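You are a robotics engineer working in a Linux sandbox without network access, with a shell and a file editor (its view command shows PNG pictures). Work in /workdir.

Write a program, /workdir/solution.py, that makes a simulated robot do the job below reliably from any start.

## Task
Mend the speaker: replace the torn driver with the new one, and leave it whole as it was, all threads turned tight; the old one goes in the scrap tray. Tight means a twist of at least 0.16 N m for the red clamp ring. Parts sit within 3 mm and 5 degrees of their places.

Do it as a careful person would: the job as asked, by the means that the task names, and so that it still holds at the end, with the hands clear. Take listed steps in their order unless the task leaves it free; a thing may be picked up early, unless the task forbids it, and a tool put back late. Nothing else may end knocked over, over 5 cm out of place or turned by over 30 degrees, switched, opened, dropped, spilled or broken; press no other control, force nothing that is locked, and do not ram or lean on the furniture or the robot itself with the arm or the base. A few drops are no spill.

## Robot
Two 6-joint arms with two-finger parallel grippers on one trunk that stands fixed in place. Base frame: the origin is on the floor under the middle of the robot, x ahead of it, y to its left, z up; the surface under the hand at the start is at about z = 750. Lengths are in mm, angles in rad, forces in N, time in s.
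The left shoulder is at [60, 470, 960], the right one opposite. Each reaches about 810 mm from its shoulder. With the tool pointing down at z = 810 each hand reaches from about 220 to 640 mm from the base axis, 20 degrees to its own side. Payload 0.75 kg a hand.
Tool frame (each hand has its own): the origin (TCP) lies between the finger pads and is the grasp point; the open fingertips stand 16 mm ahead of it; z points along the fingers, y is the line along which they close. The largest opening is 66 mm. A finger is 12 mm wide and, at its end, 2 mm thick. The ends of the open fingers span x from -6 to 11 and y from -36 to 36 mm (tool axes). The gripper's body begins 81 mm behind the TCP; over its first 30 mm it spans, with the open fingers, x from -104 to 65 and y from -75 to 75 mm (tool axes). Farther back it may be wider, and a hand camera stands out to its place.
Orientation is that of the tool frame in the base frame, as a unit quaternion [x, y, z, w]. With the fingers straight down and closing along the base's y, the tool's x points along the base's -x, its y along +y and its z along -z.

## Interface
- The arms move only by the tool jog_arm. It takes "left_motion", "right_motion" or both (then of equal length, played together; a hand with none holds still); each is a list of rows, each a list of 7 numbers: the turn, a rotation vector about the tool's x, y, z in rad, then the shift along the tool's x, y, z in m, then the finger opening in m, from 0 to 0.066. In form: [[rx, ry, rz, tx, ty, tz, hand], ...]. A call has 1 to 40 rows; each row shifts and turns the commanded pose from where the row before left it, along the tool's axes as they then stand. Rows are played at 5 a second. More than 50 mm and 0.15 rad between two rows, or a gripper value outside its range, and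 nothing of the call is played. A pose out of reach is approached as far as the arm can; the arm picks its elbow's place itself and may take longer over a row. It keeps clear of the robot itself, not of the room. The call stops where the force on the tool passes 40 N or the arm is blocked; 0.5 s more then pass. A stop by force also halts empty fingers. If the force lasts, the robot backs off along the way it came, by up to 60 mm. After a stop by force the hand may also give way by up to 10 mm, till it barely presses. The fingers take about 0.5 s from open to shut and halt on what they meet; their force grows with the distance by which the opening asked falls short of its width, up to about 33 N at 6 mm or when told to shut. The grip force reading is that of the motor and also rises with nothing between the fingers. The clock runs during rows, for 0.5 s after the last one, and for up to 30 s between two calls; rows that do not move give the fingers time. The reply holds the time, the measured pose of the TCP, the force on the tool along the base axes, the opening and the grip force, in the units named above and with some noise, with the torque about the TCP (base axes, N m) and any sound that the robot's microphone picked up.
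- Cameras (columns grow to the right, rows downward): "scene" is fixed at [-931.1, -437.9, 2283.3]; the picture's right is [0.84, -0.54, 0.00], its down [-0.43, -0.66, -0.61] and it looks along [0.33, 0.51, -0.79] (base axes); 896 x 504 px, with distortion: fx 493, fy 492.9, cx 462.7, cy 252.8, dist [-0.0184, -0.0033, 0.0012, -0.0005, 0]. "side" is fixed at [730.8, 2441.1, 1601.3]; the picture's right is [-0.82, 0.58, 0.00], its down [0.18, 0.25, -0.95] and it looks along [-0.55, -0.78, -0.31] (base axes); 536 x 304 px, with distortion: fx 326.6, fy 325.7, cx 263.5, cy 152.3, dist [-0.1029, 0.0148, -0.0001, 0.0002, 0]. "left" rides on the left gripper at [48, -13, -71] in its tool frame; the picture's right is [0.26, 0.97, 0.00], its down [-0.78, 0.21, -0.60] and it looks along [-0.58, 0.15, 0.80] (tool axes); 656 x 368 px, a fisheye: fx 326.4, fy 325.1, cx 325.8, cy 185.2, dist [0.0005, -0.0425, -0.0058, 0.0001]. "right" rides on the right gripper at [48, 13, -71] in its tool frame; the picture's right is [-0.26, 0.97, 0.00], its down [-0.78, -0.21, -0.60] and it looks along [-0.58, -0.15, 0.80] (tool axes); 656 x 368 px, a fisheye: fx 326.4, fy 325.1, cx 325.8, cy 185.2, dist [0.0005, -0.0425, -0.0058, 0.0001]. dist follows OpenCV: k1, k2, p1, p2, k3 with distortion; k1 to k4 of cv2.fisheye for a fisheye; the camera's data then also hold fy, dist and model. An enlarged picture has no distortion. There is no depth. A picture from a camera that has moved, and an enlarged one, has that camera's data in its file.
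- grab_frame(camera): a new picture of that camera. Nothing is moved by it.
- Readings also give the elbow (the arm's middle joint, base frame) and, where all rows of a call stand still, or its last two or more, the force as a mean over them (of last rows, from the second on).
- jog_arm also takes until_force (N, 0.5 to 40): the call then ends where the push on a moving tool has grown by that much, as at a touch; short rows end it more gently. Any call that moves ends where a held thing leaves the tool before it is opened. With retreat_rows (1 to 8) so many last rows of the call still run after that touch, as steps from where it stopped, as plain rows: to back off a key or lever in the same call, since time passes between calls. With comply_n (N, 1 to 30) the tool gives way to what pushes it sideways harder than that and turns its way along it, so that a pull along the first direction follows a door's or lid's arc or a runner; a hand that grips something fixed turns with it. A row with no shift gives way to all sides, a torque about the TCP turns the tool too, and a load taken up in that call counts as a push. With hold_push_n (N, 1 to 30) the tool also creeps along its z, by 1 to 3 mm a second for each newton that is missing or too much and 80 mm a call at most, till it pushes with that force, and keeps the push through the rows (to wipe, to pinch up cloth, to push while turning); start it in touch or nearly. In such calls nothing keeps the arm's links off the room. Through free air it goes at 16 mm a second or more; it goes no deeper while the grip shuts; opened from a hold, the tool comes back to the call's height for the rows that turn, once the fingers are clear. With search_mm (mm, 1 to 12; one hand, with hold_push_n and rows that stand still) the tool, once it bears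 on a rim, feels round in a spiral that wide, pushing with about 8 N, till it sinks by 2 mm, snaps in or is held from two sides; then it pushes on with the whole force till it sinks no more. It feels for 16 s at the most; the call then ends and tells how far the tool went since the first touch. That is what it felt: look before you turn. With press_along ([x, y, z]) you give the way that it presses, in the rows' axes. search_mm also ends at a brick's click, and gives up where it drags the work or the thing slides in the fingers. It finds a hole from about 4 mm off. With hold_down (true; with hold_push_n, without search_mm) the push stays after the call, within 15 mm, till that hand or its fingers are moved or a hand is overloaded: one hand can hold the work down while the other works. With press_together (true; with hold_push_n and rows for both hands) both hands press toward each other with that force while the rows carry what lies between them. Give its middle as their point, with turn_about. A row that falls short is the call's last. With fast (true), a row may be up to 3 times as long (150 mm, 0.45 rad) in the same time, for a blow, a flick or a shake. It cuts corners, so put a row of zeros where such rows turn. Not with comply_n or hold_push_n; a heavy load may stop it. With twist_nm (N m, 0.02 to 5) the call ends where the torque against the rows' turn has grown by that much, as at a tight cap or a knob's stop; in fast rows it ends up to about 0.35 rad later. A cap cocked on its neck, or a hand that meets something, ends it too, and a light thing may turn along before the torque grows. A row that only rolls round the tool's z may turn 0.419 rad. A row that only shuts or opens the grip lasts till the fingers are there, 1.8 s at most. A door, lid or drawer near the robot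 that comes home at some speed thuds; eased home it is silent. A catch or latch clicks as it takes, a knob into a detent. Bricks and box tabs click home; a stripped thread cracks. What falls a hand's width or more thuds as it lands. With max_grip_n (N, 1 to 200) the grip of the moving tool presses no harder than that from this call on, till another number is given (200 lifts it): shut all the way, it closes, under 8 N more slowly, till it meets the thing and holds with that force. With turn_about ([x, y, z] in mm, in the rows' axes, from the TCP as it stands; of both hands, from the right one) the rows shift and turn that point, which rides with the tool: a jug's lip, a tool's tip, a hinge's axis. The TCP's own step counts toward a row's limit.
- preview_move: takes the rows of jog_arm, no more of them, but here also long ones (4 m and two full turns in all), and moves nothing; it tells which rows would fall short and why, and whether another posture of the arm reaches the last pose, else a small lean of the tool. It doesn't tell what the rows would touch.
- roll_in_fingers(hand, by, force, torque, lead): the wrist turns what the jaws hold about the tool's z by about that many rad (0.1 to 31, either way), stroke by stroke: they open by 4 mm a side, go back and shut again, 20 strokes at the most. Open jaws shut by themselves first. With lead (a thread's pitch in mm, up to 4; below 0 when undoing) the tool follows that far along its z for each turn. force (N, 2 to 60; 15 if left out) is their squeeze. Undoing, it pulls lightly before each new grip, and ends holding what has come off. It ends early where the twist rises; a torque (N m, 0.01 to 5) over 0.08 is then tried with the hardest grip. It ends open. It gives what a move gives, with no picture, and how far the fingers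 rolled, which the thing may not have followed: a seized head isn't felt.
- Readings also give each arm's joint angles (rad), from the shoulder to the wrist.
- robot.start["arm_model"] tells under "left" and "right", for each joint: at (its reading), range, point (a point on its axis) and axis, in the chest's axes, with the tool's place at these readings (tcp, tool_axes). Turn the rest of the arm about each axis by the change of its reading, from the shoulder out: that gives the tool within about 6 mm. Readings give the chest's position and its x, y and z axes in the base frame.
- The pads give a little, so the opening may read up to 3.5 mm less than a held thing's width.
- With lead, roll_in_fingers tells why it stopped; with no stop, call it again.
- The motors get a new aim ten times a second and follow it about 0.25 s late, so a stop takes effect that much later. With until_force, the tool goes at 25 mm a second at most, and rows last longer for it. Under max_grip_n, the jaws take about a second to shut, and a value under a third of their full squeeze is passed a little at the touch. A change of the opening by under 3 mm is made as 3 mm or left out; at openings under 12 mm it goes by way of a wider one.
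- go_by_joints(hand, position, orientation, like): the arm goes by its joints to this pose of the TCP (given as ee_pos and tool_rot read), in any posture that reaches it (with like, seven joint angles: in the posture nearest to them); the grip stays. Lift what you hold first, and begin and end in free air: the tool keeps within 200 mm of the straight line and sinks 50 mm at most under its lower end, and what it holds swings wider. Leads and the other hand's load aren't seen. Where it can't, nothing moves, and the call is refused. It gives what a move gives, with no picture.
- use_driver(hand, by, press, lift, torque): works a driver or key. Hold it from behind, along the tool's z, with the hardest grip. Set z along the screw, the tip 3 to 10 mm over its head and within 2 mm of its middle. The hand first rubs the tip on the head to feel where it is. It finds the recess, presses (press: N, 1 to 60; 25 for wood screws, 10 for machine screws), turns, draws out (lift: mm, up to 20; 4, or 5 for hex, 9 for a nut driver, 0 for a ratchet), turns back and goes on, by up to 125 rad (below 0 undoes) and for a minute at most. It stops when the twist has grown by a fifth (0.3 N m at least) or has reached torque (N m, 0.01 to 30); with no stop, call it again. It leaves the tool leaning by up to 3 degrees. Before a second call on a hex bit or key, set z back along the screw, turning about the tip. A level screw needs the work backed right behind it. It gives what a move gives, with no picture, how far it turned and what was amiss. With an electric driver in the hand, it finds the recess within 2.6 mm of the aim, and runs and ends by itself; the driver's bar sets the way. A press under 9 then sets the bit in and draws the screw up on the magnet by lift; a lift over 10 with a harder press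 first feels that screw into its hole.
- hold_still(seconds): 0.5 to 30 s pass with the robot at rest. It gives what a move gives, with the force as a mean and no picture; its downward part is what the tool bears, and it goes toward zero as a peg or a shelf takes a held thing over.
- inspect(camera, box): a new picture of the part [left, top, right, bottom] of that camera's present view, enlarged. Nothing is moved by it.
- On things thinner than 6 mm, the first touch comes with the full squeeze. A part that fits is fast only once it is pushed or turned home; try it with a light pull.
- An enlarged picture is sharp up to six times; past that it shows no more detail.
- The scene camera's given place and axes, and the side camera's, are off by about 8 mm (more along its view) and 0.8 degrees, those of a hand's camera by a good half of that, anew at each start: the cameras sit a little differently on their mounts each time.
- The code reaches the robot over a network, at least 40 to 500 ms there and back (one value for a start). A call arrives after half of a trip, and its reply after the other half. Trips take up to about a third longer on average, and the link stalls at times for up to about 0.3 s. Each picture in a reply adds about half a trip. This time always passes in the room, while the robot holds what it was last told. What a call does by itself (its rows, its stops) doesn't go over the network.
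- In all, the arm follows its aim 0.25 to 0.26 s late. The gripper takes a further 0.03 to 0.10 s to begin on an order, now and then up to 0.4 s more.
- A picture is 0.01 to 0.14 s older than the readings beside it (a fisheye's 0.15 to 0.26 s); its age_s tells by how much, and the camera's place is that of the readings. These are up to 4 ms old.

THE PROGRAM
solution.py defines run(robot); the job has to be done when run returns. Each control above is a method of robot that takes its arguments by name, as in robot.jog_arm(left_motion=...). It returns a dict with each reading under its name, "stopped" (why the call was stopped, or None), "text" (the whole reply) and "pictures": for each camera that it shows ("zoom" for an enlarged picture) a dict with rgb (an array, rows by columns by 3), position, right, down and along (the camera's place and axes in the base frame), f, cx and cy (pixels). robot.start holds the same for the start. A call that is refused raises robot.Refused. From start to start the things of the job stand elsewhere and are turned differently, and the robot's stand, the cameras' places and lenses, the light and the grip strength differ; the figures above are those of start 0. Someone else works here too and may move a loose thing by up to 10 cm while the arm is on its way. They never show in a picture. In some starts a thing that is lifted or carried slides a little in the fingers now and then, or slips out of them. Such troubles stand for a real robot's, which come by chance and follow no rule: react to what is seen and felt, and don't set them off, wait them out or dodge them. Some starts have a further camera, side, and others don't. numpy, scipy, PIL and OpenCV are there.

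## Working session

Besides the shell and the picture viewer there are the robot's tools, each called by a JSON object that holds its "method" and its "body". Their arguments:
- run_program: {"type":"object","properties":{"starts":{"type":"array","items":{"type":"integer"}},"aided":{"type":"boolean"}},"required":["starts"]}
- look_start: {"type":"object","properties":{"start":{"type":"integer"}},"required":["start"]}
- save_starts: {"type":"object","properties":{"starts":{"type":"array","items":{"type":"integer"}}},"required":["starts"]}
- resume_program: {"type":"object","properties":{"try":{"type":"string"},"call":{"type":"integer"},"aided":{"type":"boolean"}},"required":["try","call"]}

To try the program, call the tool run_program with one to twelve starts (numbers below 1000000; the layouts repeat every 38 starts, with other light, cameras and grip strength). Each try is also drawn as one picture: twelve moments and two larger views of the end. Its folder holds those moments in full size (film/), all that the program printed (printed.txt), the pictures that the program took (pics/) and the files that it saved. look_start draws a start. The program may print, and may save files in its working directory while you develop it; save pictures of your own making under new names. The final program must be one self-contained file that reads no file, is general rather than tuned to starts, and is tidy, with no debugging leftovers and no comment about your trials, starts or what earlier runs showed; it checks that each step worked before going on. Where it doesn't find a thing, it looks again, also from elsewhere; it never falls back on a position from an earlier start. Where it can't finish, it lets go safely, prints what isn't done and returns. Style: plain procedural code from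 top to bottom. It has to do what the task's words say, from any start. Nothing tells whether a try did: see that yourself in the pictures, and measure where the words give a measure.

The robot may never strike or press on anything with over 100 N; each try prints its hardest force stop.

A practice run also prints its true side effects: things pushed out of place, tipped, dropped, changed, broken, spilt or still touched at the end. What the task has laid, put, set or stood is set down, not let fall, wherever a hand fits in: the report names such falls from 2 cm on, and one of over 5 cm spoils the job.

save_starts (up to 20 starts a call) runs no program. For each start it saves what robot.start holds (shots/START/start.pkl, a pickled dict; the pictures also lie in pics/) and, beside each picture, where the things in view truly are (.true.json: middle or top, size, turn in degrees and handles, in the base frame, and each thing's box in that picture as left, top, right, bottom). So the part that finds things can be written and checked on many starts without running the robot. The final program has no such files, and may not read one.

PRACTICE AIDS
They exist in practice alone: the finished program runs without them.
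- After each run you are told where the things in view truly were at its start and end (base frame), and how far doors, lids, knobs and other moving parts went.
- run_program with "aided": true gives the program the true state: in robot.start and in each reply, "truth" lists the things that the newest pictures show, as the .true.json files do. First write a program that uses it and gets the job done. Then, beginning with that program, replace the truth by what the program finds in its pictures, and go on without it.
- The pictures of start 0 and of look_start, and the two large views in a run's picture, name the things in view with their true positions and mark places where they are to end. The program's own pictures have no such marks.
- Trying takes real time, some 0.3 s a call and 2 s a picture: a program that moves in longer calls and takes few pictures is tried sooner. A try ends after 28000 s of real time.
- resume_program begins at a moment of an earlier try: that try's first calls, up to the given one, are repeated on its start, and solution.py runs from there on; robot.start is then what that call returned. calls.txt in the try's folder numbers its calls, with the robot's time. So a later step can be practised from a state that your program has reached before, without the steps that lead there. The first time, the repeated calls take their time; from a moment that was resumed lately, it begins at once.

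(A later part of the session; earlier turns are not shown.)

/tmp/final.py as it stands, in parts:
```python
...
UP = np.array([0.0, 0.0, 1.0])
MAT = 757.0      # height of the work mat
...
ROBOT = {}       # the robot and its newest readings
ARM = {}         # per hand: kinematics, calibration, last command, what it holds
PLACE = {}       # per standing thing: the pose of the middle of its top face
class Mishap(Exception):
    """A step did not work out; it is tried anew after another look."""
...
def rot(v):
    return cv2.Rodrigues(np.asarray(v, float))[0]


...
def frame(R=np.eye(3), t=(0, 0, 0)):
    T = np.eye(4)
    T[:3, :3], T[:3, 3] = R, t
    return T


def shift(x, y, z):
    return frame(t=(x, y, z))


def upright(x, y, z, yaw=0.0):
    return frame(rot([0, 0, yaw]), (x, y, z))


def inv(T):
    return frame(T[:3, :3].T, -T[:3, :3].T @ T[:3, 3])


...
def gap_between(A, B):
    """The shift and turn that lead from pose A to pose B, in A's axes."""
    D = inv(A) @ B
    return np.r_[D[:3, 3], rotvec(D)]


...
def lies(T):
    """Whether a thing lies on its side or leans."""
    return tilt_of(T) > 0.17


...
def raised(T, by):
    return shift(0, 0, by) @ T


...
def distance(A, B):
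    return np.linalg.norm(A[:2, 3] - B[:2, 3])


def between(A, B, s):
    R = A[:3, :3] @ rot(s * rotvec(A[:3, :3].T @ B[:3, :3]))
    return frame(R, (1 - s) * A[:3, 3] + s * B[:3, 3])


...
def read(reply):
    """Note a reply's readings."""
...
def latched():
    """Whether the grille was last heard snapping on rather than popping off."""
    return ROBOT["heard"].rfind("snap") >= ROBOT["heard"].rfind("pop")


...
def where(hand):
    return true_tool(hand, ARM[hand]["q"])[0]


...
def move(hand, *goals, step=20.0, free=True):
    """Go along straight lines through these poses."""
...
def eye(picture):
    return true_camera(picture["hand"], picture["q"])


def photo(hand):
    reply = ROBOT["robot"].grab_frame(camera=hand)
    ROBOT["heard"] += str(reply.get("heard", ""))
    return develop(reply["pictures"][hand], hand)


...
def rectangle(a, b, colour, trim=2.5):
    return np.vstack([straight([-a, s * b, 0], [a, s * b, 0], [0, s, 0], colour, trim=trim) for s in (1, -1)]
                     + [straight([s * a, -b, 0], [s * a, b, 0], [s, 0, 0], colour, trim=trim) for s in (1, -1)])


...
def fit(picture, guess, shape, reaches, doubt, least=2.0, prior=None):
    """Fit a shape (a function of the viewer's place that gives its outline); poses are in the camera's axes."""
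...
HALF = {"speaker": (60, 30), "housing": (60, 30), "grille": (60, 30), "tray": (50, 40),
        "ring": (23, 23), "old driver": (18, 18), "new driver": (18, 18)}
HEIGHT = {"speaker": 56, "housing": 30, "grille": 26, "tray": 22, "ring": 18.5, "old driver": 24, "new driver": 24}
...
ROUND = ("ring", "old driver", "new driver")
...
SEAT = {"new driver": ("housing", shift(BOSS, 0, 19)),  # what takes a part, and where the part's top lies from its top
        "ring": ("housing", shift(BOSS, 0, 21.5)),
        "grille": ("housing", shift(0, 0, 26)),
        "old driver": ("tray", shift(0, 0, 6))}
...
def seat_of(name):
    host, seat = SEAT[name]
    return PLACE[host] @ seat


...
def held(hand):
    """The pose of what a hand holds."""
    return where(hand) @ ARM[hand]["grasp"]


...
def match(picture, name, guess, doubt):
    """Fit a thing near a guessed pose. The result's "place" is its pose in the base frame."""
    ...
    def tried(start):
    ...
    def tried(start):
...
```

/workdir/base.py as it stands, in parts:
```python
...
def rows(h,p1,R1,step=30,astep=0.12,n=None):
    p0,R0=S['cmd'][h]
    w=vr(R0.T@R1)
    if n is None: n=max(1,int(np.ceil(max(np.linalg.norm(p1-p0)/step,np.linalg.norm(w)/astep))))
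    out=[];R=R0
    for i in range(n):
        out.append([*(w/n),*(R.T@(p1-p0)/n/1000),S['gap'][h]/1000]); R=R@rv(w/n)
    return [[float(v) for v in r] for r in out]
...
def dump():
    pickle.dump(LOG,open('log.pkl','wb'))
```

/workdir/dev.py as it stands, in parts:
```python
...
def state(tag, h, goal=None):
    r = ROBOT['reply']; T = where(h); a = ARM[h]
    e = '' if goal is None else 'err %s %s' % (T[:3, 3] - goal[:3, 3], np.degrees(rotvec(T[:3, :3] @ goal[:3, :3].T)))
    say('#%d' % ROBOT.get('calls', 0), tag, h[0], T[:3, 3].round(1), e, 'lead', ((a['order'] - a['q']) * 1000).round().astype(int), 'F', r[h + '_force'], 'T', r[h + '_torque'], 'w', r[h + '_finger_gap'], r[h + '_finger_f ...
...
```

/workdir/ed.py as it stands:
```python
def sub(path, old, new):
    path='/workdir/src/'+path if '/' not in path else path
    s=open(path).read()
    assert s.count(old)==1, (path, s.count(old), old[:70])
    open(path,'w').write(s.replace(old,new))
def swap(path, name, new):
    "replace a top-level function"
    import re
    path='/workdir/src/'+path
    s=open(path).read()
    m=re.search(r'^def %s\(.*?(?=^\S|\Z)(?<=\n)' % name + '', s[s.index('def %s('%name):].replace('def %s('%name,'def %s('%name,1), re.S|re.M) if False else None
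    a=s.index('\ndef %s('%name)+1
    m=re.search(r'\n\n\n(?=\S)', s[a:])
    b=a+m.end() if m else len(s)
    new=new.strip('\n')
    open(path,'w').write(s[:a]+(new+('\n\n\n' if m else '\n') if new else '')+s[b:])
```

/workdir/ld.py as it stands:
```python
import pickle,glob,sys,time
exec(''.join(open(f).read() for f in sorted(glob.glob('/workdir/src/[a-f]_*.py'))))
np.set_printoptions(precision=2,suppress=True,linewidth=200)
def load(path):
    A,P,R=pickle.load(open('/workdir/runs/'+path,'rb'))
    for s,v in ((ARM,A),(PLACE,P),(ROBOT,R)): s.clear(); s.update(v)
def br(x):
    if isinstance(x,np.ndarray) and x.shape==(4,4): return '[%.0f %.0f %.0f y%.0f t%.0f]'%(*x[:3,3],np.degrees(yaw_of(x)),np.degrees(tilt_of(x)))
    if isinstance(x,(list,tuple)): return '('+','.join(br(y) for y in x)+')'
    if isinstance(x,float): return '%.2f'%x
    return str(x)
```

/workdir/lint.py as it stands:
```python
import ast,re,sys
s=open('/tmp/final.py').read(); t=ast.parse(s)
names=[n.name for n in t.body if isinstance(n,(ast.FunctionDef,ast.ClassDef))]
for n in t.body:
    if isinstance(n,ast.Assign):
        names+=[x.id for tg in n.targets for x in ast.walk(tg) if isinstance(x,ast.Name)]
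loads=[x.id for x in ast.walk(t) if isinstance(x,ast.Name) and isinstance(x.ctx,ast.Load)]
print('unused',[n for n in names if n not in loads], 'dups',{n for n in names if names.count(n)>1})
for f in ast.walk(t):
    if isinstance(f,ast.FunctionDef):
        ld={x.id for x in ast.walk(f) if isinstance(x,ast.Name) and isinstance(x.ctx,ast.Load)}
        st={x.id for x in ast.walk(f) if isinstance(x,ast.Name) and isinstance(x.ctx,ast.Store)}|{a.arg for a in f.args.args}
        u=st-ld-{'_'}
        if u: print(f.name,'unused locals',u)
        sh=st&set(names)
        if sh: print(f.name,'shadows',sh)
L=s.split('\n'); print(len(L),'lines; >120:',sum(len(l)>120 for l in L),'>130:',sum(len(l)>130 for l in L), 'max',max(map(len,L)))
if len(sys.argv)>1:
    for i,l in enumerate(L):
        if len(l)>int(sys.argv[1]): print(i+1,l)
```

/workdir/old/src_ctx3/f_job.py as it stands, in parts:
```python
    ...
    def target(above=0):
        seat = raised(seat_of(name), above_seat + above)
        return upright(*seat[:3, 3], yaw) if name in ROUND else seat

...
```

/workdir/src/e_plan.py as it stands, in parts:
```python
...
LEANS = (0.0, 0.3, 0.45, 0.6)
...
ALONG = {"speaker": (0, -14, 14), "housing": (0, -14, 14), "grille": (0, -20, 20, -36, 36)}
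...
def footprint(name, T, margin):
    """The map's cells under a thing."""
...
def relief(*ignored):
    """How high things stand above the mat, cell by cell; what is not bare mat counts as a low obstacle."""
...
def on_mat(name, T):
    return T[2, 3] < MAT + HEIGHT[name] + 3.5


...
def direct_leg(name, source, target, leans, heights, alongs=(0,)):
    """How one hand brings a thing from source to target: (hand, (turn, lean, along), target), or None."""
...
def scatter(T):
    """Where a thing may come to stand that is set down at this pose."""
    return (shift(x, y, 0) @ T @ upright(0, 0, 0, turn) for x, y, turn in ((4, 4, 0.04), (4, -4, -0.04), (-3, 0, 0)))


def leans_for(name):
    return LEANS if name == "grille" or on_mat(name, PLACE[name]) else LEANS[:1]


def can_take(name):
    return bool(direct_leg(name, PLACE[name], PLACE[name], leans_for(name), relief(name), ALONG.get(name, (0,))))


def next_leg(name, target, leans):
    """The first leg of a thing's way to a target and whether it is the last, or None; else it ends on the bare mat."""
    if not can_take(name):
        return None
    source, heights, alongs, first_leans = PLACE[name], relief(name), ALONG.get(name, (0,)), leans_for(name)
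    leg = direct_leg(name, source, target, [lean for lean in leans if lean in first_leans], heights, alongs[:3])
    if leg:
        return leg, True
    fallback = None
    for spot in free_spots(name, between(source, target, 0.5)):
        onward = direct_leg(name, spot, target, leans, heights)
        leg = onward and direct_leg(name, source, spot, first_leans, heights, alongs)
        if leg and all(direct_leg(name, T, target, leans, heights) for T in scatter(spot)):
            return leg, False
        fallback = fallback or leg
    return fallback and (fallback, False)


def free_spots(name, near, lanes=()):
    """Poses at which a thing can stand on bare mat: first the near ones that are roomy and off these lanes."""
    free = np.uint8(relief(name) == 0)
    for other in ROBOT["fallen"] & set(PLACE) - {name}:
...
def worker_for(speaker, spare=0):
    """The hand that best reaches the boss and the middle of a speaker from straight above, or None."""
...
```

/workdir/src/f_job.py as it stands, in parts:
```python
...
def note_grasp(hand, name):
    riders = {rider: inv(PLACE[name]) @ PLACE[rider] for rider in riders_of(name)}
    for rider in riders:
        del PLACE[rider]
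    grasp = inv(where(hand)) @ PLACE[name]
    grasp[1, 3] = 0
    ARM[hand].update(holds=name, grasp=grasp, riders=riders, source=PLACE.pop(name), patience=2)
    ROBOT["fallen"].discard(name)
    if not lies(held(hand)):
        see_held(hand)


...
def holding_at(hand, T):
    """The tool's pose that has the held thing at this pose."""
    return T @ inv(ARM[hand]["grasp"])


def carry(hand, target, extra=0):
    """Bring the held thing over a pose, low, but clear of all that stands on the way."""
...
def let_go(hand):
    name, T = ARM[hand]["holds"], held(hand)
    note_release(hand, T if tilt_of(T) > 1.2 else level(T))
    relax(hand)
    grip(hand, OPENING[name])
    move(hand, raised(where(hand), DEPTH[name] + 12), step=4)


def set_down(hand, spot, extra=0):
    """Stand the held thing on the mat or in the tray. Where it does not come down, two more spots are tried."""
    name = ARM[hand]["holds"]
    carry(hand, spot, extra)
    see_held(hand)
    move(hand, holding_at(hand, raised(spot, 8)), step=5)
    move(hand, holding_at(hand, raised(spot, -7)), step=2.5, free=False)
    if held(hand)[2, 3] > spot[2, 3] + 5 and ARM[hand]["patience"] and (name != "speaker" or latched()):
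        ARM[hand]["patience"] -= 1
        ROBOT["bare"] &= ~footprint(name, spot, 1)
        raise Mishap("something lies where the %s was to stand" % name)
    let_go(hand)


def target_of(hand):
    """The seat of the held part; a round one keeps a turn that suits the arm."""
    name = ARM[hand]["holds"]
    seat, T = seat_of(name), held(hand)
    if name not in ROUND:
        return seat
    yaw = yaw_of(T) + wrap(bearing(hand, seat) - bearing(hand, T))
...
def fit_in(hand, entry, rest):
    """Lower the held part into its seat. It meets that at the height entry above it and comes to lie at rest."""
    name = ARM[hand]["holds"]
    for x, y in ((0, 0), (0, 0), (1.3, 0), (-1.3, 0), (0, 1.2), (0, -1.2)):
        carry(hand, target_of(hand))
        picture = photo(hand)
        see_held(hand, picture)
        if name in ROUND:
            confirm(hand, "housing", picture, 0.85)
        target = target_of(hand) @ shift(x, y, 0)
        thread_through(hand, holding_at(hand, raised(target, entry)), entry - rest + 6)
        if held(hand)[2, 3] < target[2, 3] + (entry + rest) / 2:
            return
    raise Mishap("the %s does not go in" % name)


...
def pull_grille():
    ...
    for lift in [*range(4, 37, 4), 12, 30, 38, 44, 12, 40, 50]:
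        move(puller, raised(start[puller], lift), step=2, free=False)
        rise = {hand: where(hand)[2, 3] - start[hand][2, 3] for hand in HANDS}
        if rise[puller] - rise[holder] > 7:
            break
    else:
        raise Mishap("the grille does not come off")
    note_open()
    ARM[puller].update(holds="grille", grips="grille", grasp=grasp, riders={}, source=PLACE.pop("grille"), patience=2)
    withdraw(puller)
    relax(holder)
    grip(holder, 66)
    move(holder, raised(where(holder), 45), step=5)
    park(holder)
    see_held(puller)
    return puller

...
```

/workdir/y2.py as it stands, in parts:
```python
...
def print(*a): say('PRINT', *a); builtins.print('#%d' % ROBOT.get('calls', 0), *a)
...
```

```bash
cd /workdir && python - <<'EOF'
from ed import *
swap('d_find.py','see_held','''
def hole_field(viewer):
    """The border of the grille's holes, as far as they can be told apart from a viewer's place."""
    edges = rectangle(55, 25, (-1, 0, 0))
    ranges = np.linalg.norm(viewer - edges[:, :3], axis=1)
    return edges[(viewer[2] > 0.0036 * ranges ** 2) | (np.abs(edges[:, 7]) > 0.5) & (ranges < 125)]


def perforation(picture, T):
    """A picture that is bright where the grille at this pose has holes; from near, they are plainer than its edges."""
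    def filled(image, size):
        return cv2.morphologyEx(image, cv2.MORPH_CLOSE, cv2.getStructuringElement(cv2.MORPH_ELLIPSE, (size, size)))

    green, size = picture["soft"][..., 1] + 5, int(600 / np.clip((inv(T) @ eye(picture))[2, 3], 40, 120)) | 1
    field = filled(np.clip(1 - green / filled(green, 2 * size + 1), 0.05, 0.2), size)
    return dict(picture, soft=cv2.GaussianBlur(np.dstack([1000 * field] * 3), (0, 0), 1.2), mat=np.inf)


def see_held(hand, picture=None):
    """Measure how the held thing sits in the fingers, in which it may have slid. Tells whether it showed."""
    arm, T, picture = ARM[hand], where(hand), picture or photo(hand)
    slides = [(x, z, tilt) for tilt in (0, -0.2, 0.2) for z in (0, 4) for x in (0, -4, 4)]
    perforated = arm["holds"] in ("speaker", "grille")
    if perforated:
        picture, camera = perforation(picture, held(hand)), eye(picture)
        slides += [*product([0], (8, 12, 16, 20), (0, -0.15, 0.15)), *product([0], [0], (-0.4, 0.4)),
                   *product(range(-55, 56, 10), [0], [0])]
    best, score = None, 0.55
    for x, z, tilt in slides:
        start = T @ shift(0, 0, 14) @ frame(rot([0, tilt, 0])) @ shift(0, 0, -14) @ arm["grasp"]
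        start = shift(*x * np.cross(UP, T[:3, 1]) - z * UP) @ start
        if perforated:
            result = fit(picture, inv(camera) @ start, hole_field, (5, 3, 2, 1.2), [6, 6, 6, 0.05, 0.05, 0.02], 8)
        else:
            result = match(picture, arm["holds"], start, [6, 6, 6, 0.02, 0.02, 0.02])
        grasp = inv(T) @ eye(picture) @ result["pose"]
        slid = np.linalg.norm(grasp[:3, 3] - arm["grasp"][:3, 3])
        merit = result["match"] - (0.007 * min(slid, 16) if perforated else 0.015 * slid)
        if merit > score and abs(grasp[1, 3]) < 1.4:
            best, score = grasp, merit
        if score > (0.93 if perforated else 0.82):
            break
    if best is not None:
        arm["grasp"] = best
    return best is not None
''')
sub('d_find.py','''        picture, camera = perforation(picture, held(hand)), eye(picture)
''','''        picture = perforation(picture, held(hand))
''')
sub('d_find.py','''    slides = [(x, z, tilt) for tilt in (0, -0.2, 0.2) for z in (0, 4) for x in (0, -4, 4)]
    perforated = arm["holds"] in ("speaker", "grille")
''','''    camera, perforated = eye(picture), arm["holds"] in ("speaker", "grille")
    slides = [(x, z, tilt) for tilt in (0, -0.2, 0.2) for z in (0, 4) for x in (0, -4, 4)]
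''')
sub('d_find.py','grasp = inv(T) @ eye(picture) @ result["pose"]','grasp = inv(T) @ camera @ result["pose"]')
sub('e_plan.py','''    return T[2, 3] < MAT + HEIGHT[name] + 3.5
''','''    in_tray = name in ROUND and "tray" in PLACE and (np.abs(gap_between(PLACE["tray"], T)[:2]) < HALF["tray"]).all()
    return T[2, 3] < MAT + HEIGHT[name] + 8 and not in_tray
''')
swap('e_plan.py','next_leg','''
def next_leg(name, target, leans):
    """The first leg of a thing's way to a target and whether it is the last, or None; else it ends on the bare mat."""
    if not can_take(name):
        return None
    source, heights, alongs, first_leans = PLACE[name], relief(name), ALONG.get(name, (0,)), leans_for(name)
    leg = direct_leg(name, source, target, [lean for lean in leans if lean in first_leans], heights, alongs[:3])
    if leg:
        return leg, True
    for onward_leans in dict.fromkeys((leans, LEANS)):   # if need be, a leaning hand brings it nearer in between
        fallback = None
        for spot in free_spots(name, between(source, target, 0.5)):
            onward = direct_leg(name, spot, target, onward_leans, heights)
            leg = onward and direct_leg(name, source, spot, first_leans, heights, alongs)
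            if leg and all(direct_leg(name, T, target, onward_leans, heights) for T in scatter(spot)):
                return leg, False
            fallback = fallback or leg
        if fallback:
            return fallback, False
    return None
''')
swap('f_job.py','set_down','''
def set_down(hand, spot, extra=0):
    """Stand the held thing on the mat or in the tray. Where it does not come down, two more spots are tried."""
    arm, name = ARM[hand], ARM[hand]["holds"]
    carry(hand, spot, extra)
    see_held(hand)
    for step in (14, 7, 0, -7):   # it may hang lower than it seems to, so feel for the touch
        if held(hand)[2, 3] > spot[2, 3] + step:
            move(hand, holding_at(hand, raised(spot, step)), step=3.5, free=False)
        above = held(hand)[2, 3] - spot[2, 3]
        if above > step + 6:
            break
    if above < 12:
        arm["grasp"] = inv(where(hand)) @ raised(held(hand), -above)
    elif arm["patience"] and (name != "speaker" or latched()):
        arm["patience"] -= 1
        ROBOT["bare"] &= ~footprint(name, spot, 1)
        raise Mishap("something lies where the %s was to stand" % name)
    let_go(hand)
''')
sub('f_job.py','''    if not lies(held(hand)):
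        see_held(hand)
''','''    if not lies(held(hand)) and see_held(hand) and distance(held(hand), ARM[hand]["source"]) > 15:
        let_go(hand)
        raise Mishap("the %s has moved" % name)
''')
sub('f_job.py','''        if held(hand)[2, 3] < target[2, 3] + (entry + rest) / 2:
''','''        if held(hand)[2, 3] < target[2, 3] + (entry + rest) / 2 or name == "grille" and latched():
''')
EOF
cat src/[a-f]_*.py > /tmp/final.py; python lint.py 120
cat > heldtest3.py <<'EOF'
exec(open('/workdir/ld.py').read())
S=[o for o in pickle.load(open('tmp/held.pkl','rb')) if not(o['run']=='039_start50' and 62<o['p']['call']<170)]
last=None; rows=[]
for o in S[int(sys.argv[1])::4]:
    if o['run']!=last: load(o['run']+'/state.pkl'); last=o['run']
    p=o['p']; p['soft']=cv2.GaussianBlur(p['rgb'].astype(np.float32),(0,0),0.8); T=o['T']; hand=p['hand']
    arm=ARM[hand]; arm['q']=p['q']; arm['holds']=o['name']; W=where(hand)
    g=inv(W)@T; g[1,3]=0; arm['grasp']=g
    t=time.time(); ok=see_held(hand,p); see_held(hand,p); dt=(time.time()-t)/2; ref=arm['grasp'].copy(); h=(inv(held(hand))@eye(p))[2,3]
    row=[h,ok,np.linalg.norm(ref[:3,3]-g[:3,3]),dt]
    for dx,dz,tl in ((0,7,0),(0,15,0.05),(3,5,0.25),(45,0,0),(-45,0,0)):
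        arm['grasp']=inv(W)@raised(W@shift(0,0,14)@frame(rot([0,tl,0]))@shift(0,0,-14)@ref@shift(dx,0,0),dz)
        s=see_held(hand,p); e=np.linalg.norm(arm['grasp'][:3,3]-ref[:3,3]); row.append(e if s else -1)
    rows.append(row)
pickle.dump(rows,open('/tmp/r%s.pkl'%sys.argv[1],'wb'))
EOF
python heldtest3.py 0 & python heldtest3.py 1; wait; python - <<'EOF'
import pickle,numpy as np
np.set_printoptions(precision=2,suppress=True)
R=np.array(pickle.load(open('/tmp/r0.pkl','rb'))+pickle.load(open('/tmp/r1.pkl','rb')),float)
for lo,hi in ((-50,30),(30,50),(50,70),(70,200)):
    M=R[(R[:,0]>=lo)&(R[:,0]<hi)]; E=M[:,4:]
    print(lo,len(M),'ok',M[:,1].mean().round(2),'vs truth',np.percentile(M[:,2],[50,90,100]),'t',M[:,3].max().round(1),'| good',((E>=0)&(E<3.5)).mean(0),'none',(E<0).mean(0))
EOF
```

```text
unused ['run'] dups set()
2217 lines; >120: 0 >130: 0 max 120
numpy/_core/fromnumeric.py:3860: RuntimeWarning: Mean of empty slice.
  return _methods._mean(a, axis=axis, dtype=dtype,
numpy/_core/_methods.py:144: RuntimeWarning: invalid value encountered in scalar divide
  ret = ret.dtype.type(ret / rcount)
Traceback (most recent call last):
  File "/workdir/heldtest3.py", line 13, in <module>
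    s=see_held(hand,p); e=np.linalg.norm(arm['grasp'][:3,3]-ref[:3,3]); row.append(e if s else -1)
  File "<string>", line 1119, in see_held
  File "<string>", line 632, in fit
  File "<string>", line 613, in find_edges
  File "<string>", line 613, in <genexpr>
  File "<string>", line 498, in sample
cv2.error: OpenCV(4.12.0) /io/opencv/modules/imgproc/src/imgwarp.cpp:1703: error: (-215:Assertion failed) !_map1.empty() in function 'remap'

numpy/_core/fromnumeric.py:3860: RuntimeWarning: Mean of empty slice.
  return _methods._mean(a, axis=axis, dtype=dtype,
numpy/_core/_methods.py:144: RuntimeWarning: invalid value encountered in scalar divide
  ret = ret.dtype.type(ret / rcount)
Traceback (most recent call last):
  File "/workdir/heldtest3.py", line 13, in <module>
    s=see_held(hand,p); e=np.linalg.norm(arm['grasp'][:3,3]-ref[:3,3]); row.append(e if s else -1)
  File "<string>", line 1119, in see_held
  File "<string>", line 632, in fit
  File "<string>", line 613, in find_edges
  File "<string>", line 613, in <genexpr>
  File "<string>", line 498, in sample
cv2.error: OpenCV(4.12.0) /io/opencv/modules/imgproc/src/imgwarp.cpp:1703: error: (-215:Assertion failed) !_map1.empty() in function 'remap'

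Traceback (most recent call last):
  File "<stdin>", line 3, in <module>
FileNotFoundError: [Errno 2] No such file or directory: '/tmp/r0.pkl'
```

```bash
cd /workdir && python - <<'EOF'
from ed import *
sub('d_find.py','''    return edges[(viewer[2] > 0.0036 * ranges ** 2) | (np.abs(edges[:, 7]) > 0.5) & (ranges < 125)]
''','''    long_sides = (np.abs(edges[:, 7]) > 0.5) & (ranges < max(125, ranges.min() + 40))
    return edges[long_sides | (viewer[2] > 0.0036 * ranges ** 2)]
''')
EOF
cat > /tmp/s.py <<'EOF'
import pickle,numpy as np
np.set_printoptions(precision=2,suppress=True)
R=np.array(pickle.load(open('/tmp/r0.pkl','rb'))+pickle.load(open('/tmp/r1.pkl','rb')),float)
for lo,hi in ((-50,30),(30,50),(50,70),(70,200)):
    M=R[(R[:,0]>=lo)&(R[:,0]<hi)]; E=M[:,4:]
    print(lo,len(M),'ok',M[:,1].mean().round(2),'vs truth',np.percentile(M[:,2],[50,90,100]),'t',M[:,3].max().round(1),'| good',((E>=0)&(E<3.5)).mean(0),'none',(E<0).mean(0))
EOF
python heldtest3.py 0 & python heldtest3.py 1; wait; python /tmp/s.py
```

```text
-50 19 ok 0.63 vs truth [ 3.43 35.21 60.12] t 1.6 | good [0.42 0.32 0.32 0.32 0.21] none [0.42 0.42 0.47 0.42 0.32]
30 21 ok 0.81 vs truth [ 1.91  7.85 10.92] t 1.6 | good [0.67 0.52 0.57 0.62 0.57] none [0.19 0.29 0.29 0.24 0.14]
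50 33 ok 1.0 vs truth [2.68 4.52 5.7 ] t 1.7 | good [1. 1. 1. 1. 1.] none [0. 0. 0. 0. 0.]
70 27 ok 1.0 vs truth [2.4  5.44 6.53] t 1.6 | good [1.   0.93 1.   0.96 1.  ] none [0. 0. 0. 0. 0.]
```

```bash
cd /workdir && python - <<'EOF'
from ed import *
sub('d_find.py','''    best, score = None, 0.55
''','''    best, score = None, 0.68 if perforated else 0.55
''')
sub('d_find.py','''        if merit > score and abs(grasp[1, 3]) < 1.4:
''','''        grazing = perforated and inv(result["pose"])[2, 3] < 48
        if merit > score and abs(grasp[1, 3]) < 1.4 and not grazing:
''')
sub('f_job.py','''    elif arm["patience"] and (name != "speaker" or latched()):
        arm["patience"] -= 1
        ROBOT["bare"] &= ~footprint(name, spot, 1)
        raise Mishap("something lies where the %s was to stand" % name)
''','''    elif len(arm["old maps"]) < 2 and (name != "speaker" or latched()):
        arm["old maps"].append(ROBOT["bare"])
        ROBOT["bare"] = ROBOT["bare"] & ~footprint(name, spot, 1)
        raise Mishap("something lies where the %s was to stand" % name)
    elif arm["old maps"]:   # the spots were not to blame
        ROBOT["bare"] = arm["old maps"][0]
''')
sub('f_job.py','riders=riders, source=PLACE.pop(name), patience=2)','riders=riders, source=PLACE.pop(name), maps=[])')
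sub('f_job.py','source=PLACE.pop("grille"), patience=2)','source=PLACE.pop("grille"), maps=[])')
s=open('src/f_job.py').read().replace('"old maps"','"maps"'); open('src/f_job.py','w').write(s)
EOF
python heldtest3.py 0 & python heldtest3.py 1; wait; python /tmp/s.py
```

```text
-50 12 ok 0.0 vs truth [0. 0. 0.] t 1.3 | good [0. 0. 0. 0. 0.] none [1. 1. 1. 1. 1.]
30 28 ok 0.11 vs truth [0.   1.51 6.7 ] t 1.3 | good [0.   0.   0.   0.07 0.07] none [1.   1.   1.   0.93 0.93]
50 33 ok 1.0 vs truth [2.68 4.52 5.7 ] t 1.3 | good [0.97 0.85 0.94 1.   0.97] none [0.03 0.15 0.06 0.   0.03]
70 27 ok 1.0 vs truth [2.4  5.44 6.53] t 1.4 | good [1.   0.93 1.   0.96 1.  ] none [0.   0.04 0.   0.   0.  ]
```

```bash
cd /workdir && cat > legtest.py <<'EOF'
exec(open('/workdir/ld.py').read())
import os
rng=np.random.default_rng(int(sys.argv[1]))
def simulate(name,leans):
    log=[]
    for k in range(6):
        if name!='ring' and 'driver' not in name or True:
            if SEAT[name][0]=='housing' and not worker_for(PLACE['housing']): return 'housing',log
        t=time.time(); w=next_leg(name,seat_of(name),leans)
        if not w: return 'none' if can_take(name) else 'cannot take',log
        (hand,way,stop),last=w; log.append((hand[0],way[1],br(stop),round(time.time()-t,1)))
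        if last: return 'ok%d'%(k+1),log
        PLACE[name]=stop
    return 'loop',log
if sys.argv[1]=='0':
    load('051_start119/state.pkl'); PLACE.pop('speaker')
    PLACE['housing']=upright(422,-99,787,np.radians(-73)); PLACE['grille']=upright(519,-30,783,np.radians(-70)); PLACE['ring']=seat_of('ring'); PLACE['new driver']=seat_of('new driver')
    print(simulate('grille',LEANS[:1]))
    load('051_start123/state.pkl'); print(simulate('old driver',LEANS))
cps=[f for r in ('039','046','049','051') for f in sorted(glob.glob('runs/%s_*/cp*.pkl'%r))]
rng.shuffle(cps); from collections import Counter; C=Counter(); t0=time.time()
for f in cps:
    if time.time()-t0>420: break
    load(f[5:])
    if 'grille' not in PLACE or 'housing' not in PLACE: continue
    for rep in range(3):
        load(f[5:])
        name=rng.choice([n for n in ('grille','grille','ring','new driver') if n in PLACE and on_mat(n,PLACE[n])])
        for _ in range(50):
            a=rng.uniform(0,6.28); d=rng.uniform(43,100); T=shift(d*np.cos(a),d*np.sin(a),0)@PLACE[name]@upright(0,0,0,rng.uniform(-0.1,0.1))
            if relief(name)[footprint(name,T,1)].max()==0: break
        else: continue
        PLACE[name]=T; r,log=simulate(name,LEANS[:1]); C[name,r]+=1
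        if not r.startswith('ok'): print(f[5:],name,br(T),'housing',br(PLACE['housing']),r,log[:2])
print(sorted(C.items()))
EOF
python legtest.py 0 > /tmp/o0 & python legtest.py 1 > /tmp/o1; wait; cut -c1-260 /tmp/o0 | tail -22; cut -c1-420 /tmp/o1 | tail -14
```

```text
('loop', [('l', 0.6, '[526 -28 783 y-72 t0]', 8.6), ('l', 0.6, '[514 -16 783 y-72 t0]', 6.6), ('l', 0.6, '[514 -16 783 y-73 t0]', 8.7), ('l', 0.6, '[514 -16 783 y-73 t0]', 9.1), ('l', 0.6, '[514 -16 783 y-73 t0]', 7.9), ('l', 0.6, '[514 -16 783 y-73 t0]', 7.3)
('ok1', [('r', 0.0, '[415 -216 784 y-130 t0]', 0.0)])
039_start48/cp259.pkl grille [547 -66 783 y-71 t0] housing [365 -75 789 y-82 t0] cannot take []
039_start46/cp206.pkl grille [490 -237 783 y-90 t0] housing [366 -79 789 y-88 t0] cannot take []
039_start46/cp206.pkl grille [491 -238 783 y-92 t0] housing [366 -79 789 y-88 t0] cannot take []
039_start44/cp130.pkl grille [446 -42 784 y-35 t0] housing [408 -110 787 y-43 t0] cannot take []
039_start44/cp130.pkl grille [462 -57 784 y-34 t0] housing [408 -110 787 y-43 t0] cannot take []
046_start101/cp203.pkl grille [483 -245 783 y-84 t0] housing [388 -85 788 y-38 t0] cannot take []
039_start43/cp206.pkl grille [584 -27 785 y-67 t0] housing [420 -110 789 y-70 t0] loop [('l', 0.6, '[514 -28 783 y-69 t0]', 4.9), ('l', 0.6, '[514 -16 783 y-69 t0]', 5.1)]
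039_start43/cp413.pkl grille [558 -80 785 y-68 t0] housing [421 -106 789 y-75 t0] cannot take []
039_start40/cp186.pkl ring [411 -118 776 y121 t0] housing [348 -65 789 y-86 t0] cannot take []
046_start106/cp160.pkl grille [558 -25 783 y-93 t0] housing [357 -75 787 y-89 t0] loop [('r', 0.6, '[502 92 783 y-100 t0]', 3.5), ('l', 0.3, '[502 92 783 y-94 t0]', 3.1)]
046_start106/cp160.pkl grille [559 -27 783 y-96 t0] housing [357 -75 787 y-89 t0] loop [('r', 0.6, '[502 92 783 y-101 t0]', 3.5), ('l', 0.3, '[502 92 783 y-95 t0]', 3.3)]
046_start106/cp252.pkl grille [554 2 783 y-95 t0] housing [357 -75 787 y-89 t0] loop [('r', 0.6, '[502 92 783 y-101 t0]', 2.9), ('l', 0.3, '[502 92 783 y-95 t0]', 3.2)]
046_start106/cp252.pkl grille [562 -21 783 y-94 t0] housing [357 -75 787 y-89 t0] loop [('r', 0.6, '[502 92 783 y-100 t0]', 3.1), ('l', 0.3, '[502 92 783 y-95 t0]', 3.0)]
046_start106/cp252.pkl grille [549 -44 783 y-96 t0] housing [357 -75 787 y-89 t0] loop [('r', 0.6, '[502 92 783 y-101 t0]', 3.3), ('l', 0.3, '[502 92 783 y-95 t0]', 3.1)]
051_start119/cp351.pkl grille [589 -92 784 y-70 t0] housing [411 -112 789 y-76 t0] cannot take []
051_start119/cp351.pkl grille [591 -82 784 y-70 t0] housing [411 -112 789 y-76 t0] cannot take []
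046_start103/cp260.pkl ring [436 -139 777 y115 t0] housing [355 -48 789 y-84 t0] cannot take []
051_start119/cp121.pkl grille [589 -86 784 y-76 t0] housing [419 -112 787 y-72 t0] cannot take []
[((np.str_('grille'), 'cannot take'), 10), ((np.str_('grille'), 'loop'), 6), ((np.str_('grille'), 'ok1'), 127), ((np.str_('grille'), 'ok2'), 111), ((np.str_('grille'), 'ok3'), 4), ((np.str_('grille'), 'ok4'), 2), ((np.str_('grille'), 'ok5'), 1), ((np.str_('new
046_start103/cp192.pkl grille [475 -213 785 y-92 t0] housing [358 -46 789 y-85 t0] cannot take []
049_start111/cp376.pkl grille [574 149 782 y-89 t0] housing [353 61 789 y-87 t0] cannot take []
039_start43/cp206.pkl grille [572 5 785 y-70 t0] housing [420 -110 789 y-70 t0] loop [('l', 0.6, '[514 -16 783 y-70 t0]', 4.6), ('l', 0.6, '[514 -16 783 y-70 t0]', 5.2)]
046_start105/cp242.pkl ring [305 228 774 y115 t0] housing [333 141 788 y-88 t0] cannot take []
039_start48/cp209.pkl grille [547 -89 783 y-71 t0] housing [367 -73 789 y-83 t0] cannot take []
046_start102/cp352.pkl grille [574 88 783 y-95 t0] housing [346 60 789 y-96 t0] cannot take []
046_start109/cp177.pkl grille [467 -126 783 y-79 t0] housing [396 -124 788 y-80 t0] cannot take []
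039_start43/cp118.pkl grille [585 -82 785 y-69 t0] housing [421 -112 787 y-73 t0] cannot take []
051_start119/cp351.pkl grille [583 -87 784 y-74 t0] housing [411 -112 789 y-76 t0] cannot take []
051_start119/cp351.pkl grille [587 -85 784 y-71 t0] housing [411 -112 789 y-76 t0] cannot take []
046_start106/cp252.pkl grille [555 -27 783 y-95 t0] housing [357 -75 787 y-89 t0] loop [('r', 0.6, '[502 92 783 y-101 t0]', 3.3), ('l', 0.3, '[502 92 783 y-95 t0]', 3.0)]
046_start106/cp252.pkl grille [555 -41 783 y-98 t0] housing [357 -75 787 y-89 t0] loop [('r', 0.6, '[502 92 783 y-102 t0]', 3.0), ('l', 0.3, '[502 92 783 y-96 t0]', 2.8)]
046_start106/cp252.pkl grille [550 3 783 y-88 t0] housing [357 -75 787 y-89 t0] loop [('l', 0.6, '[514 92 783 y-89 t0]', 3.1), ('l', 0.3, '[514 92 783 y-89 t0]', 3.1)]
[((np.str_('grille'), 'cannot take'), 10), ((np.str_('grille'), 'loop'), 4), ((np.str_('grille'), 'ok1'), 130), ((np.str_('grille'), 'ok2'), 109), ((np.str_('grille'), 'ok3'), 6), ((np.str_('grille'), 'ok4'), 1), ((np.str_('grille'), 'ok6'), 1), ((np.str_('new driver'), 'ok1'), 30), ((np.str_('new driver'), 'ok2'), 38), ((np.str_('ring'), 'cannot take'), 1), ((np.str_('ring'), 'ok1'), 41), ((np.str_('ring'), 'ok2'), 
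```

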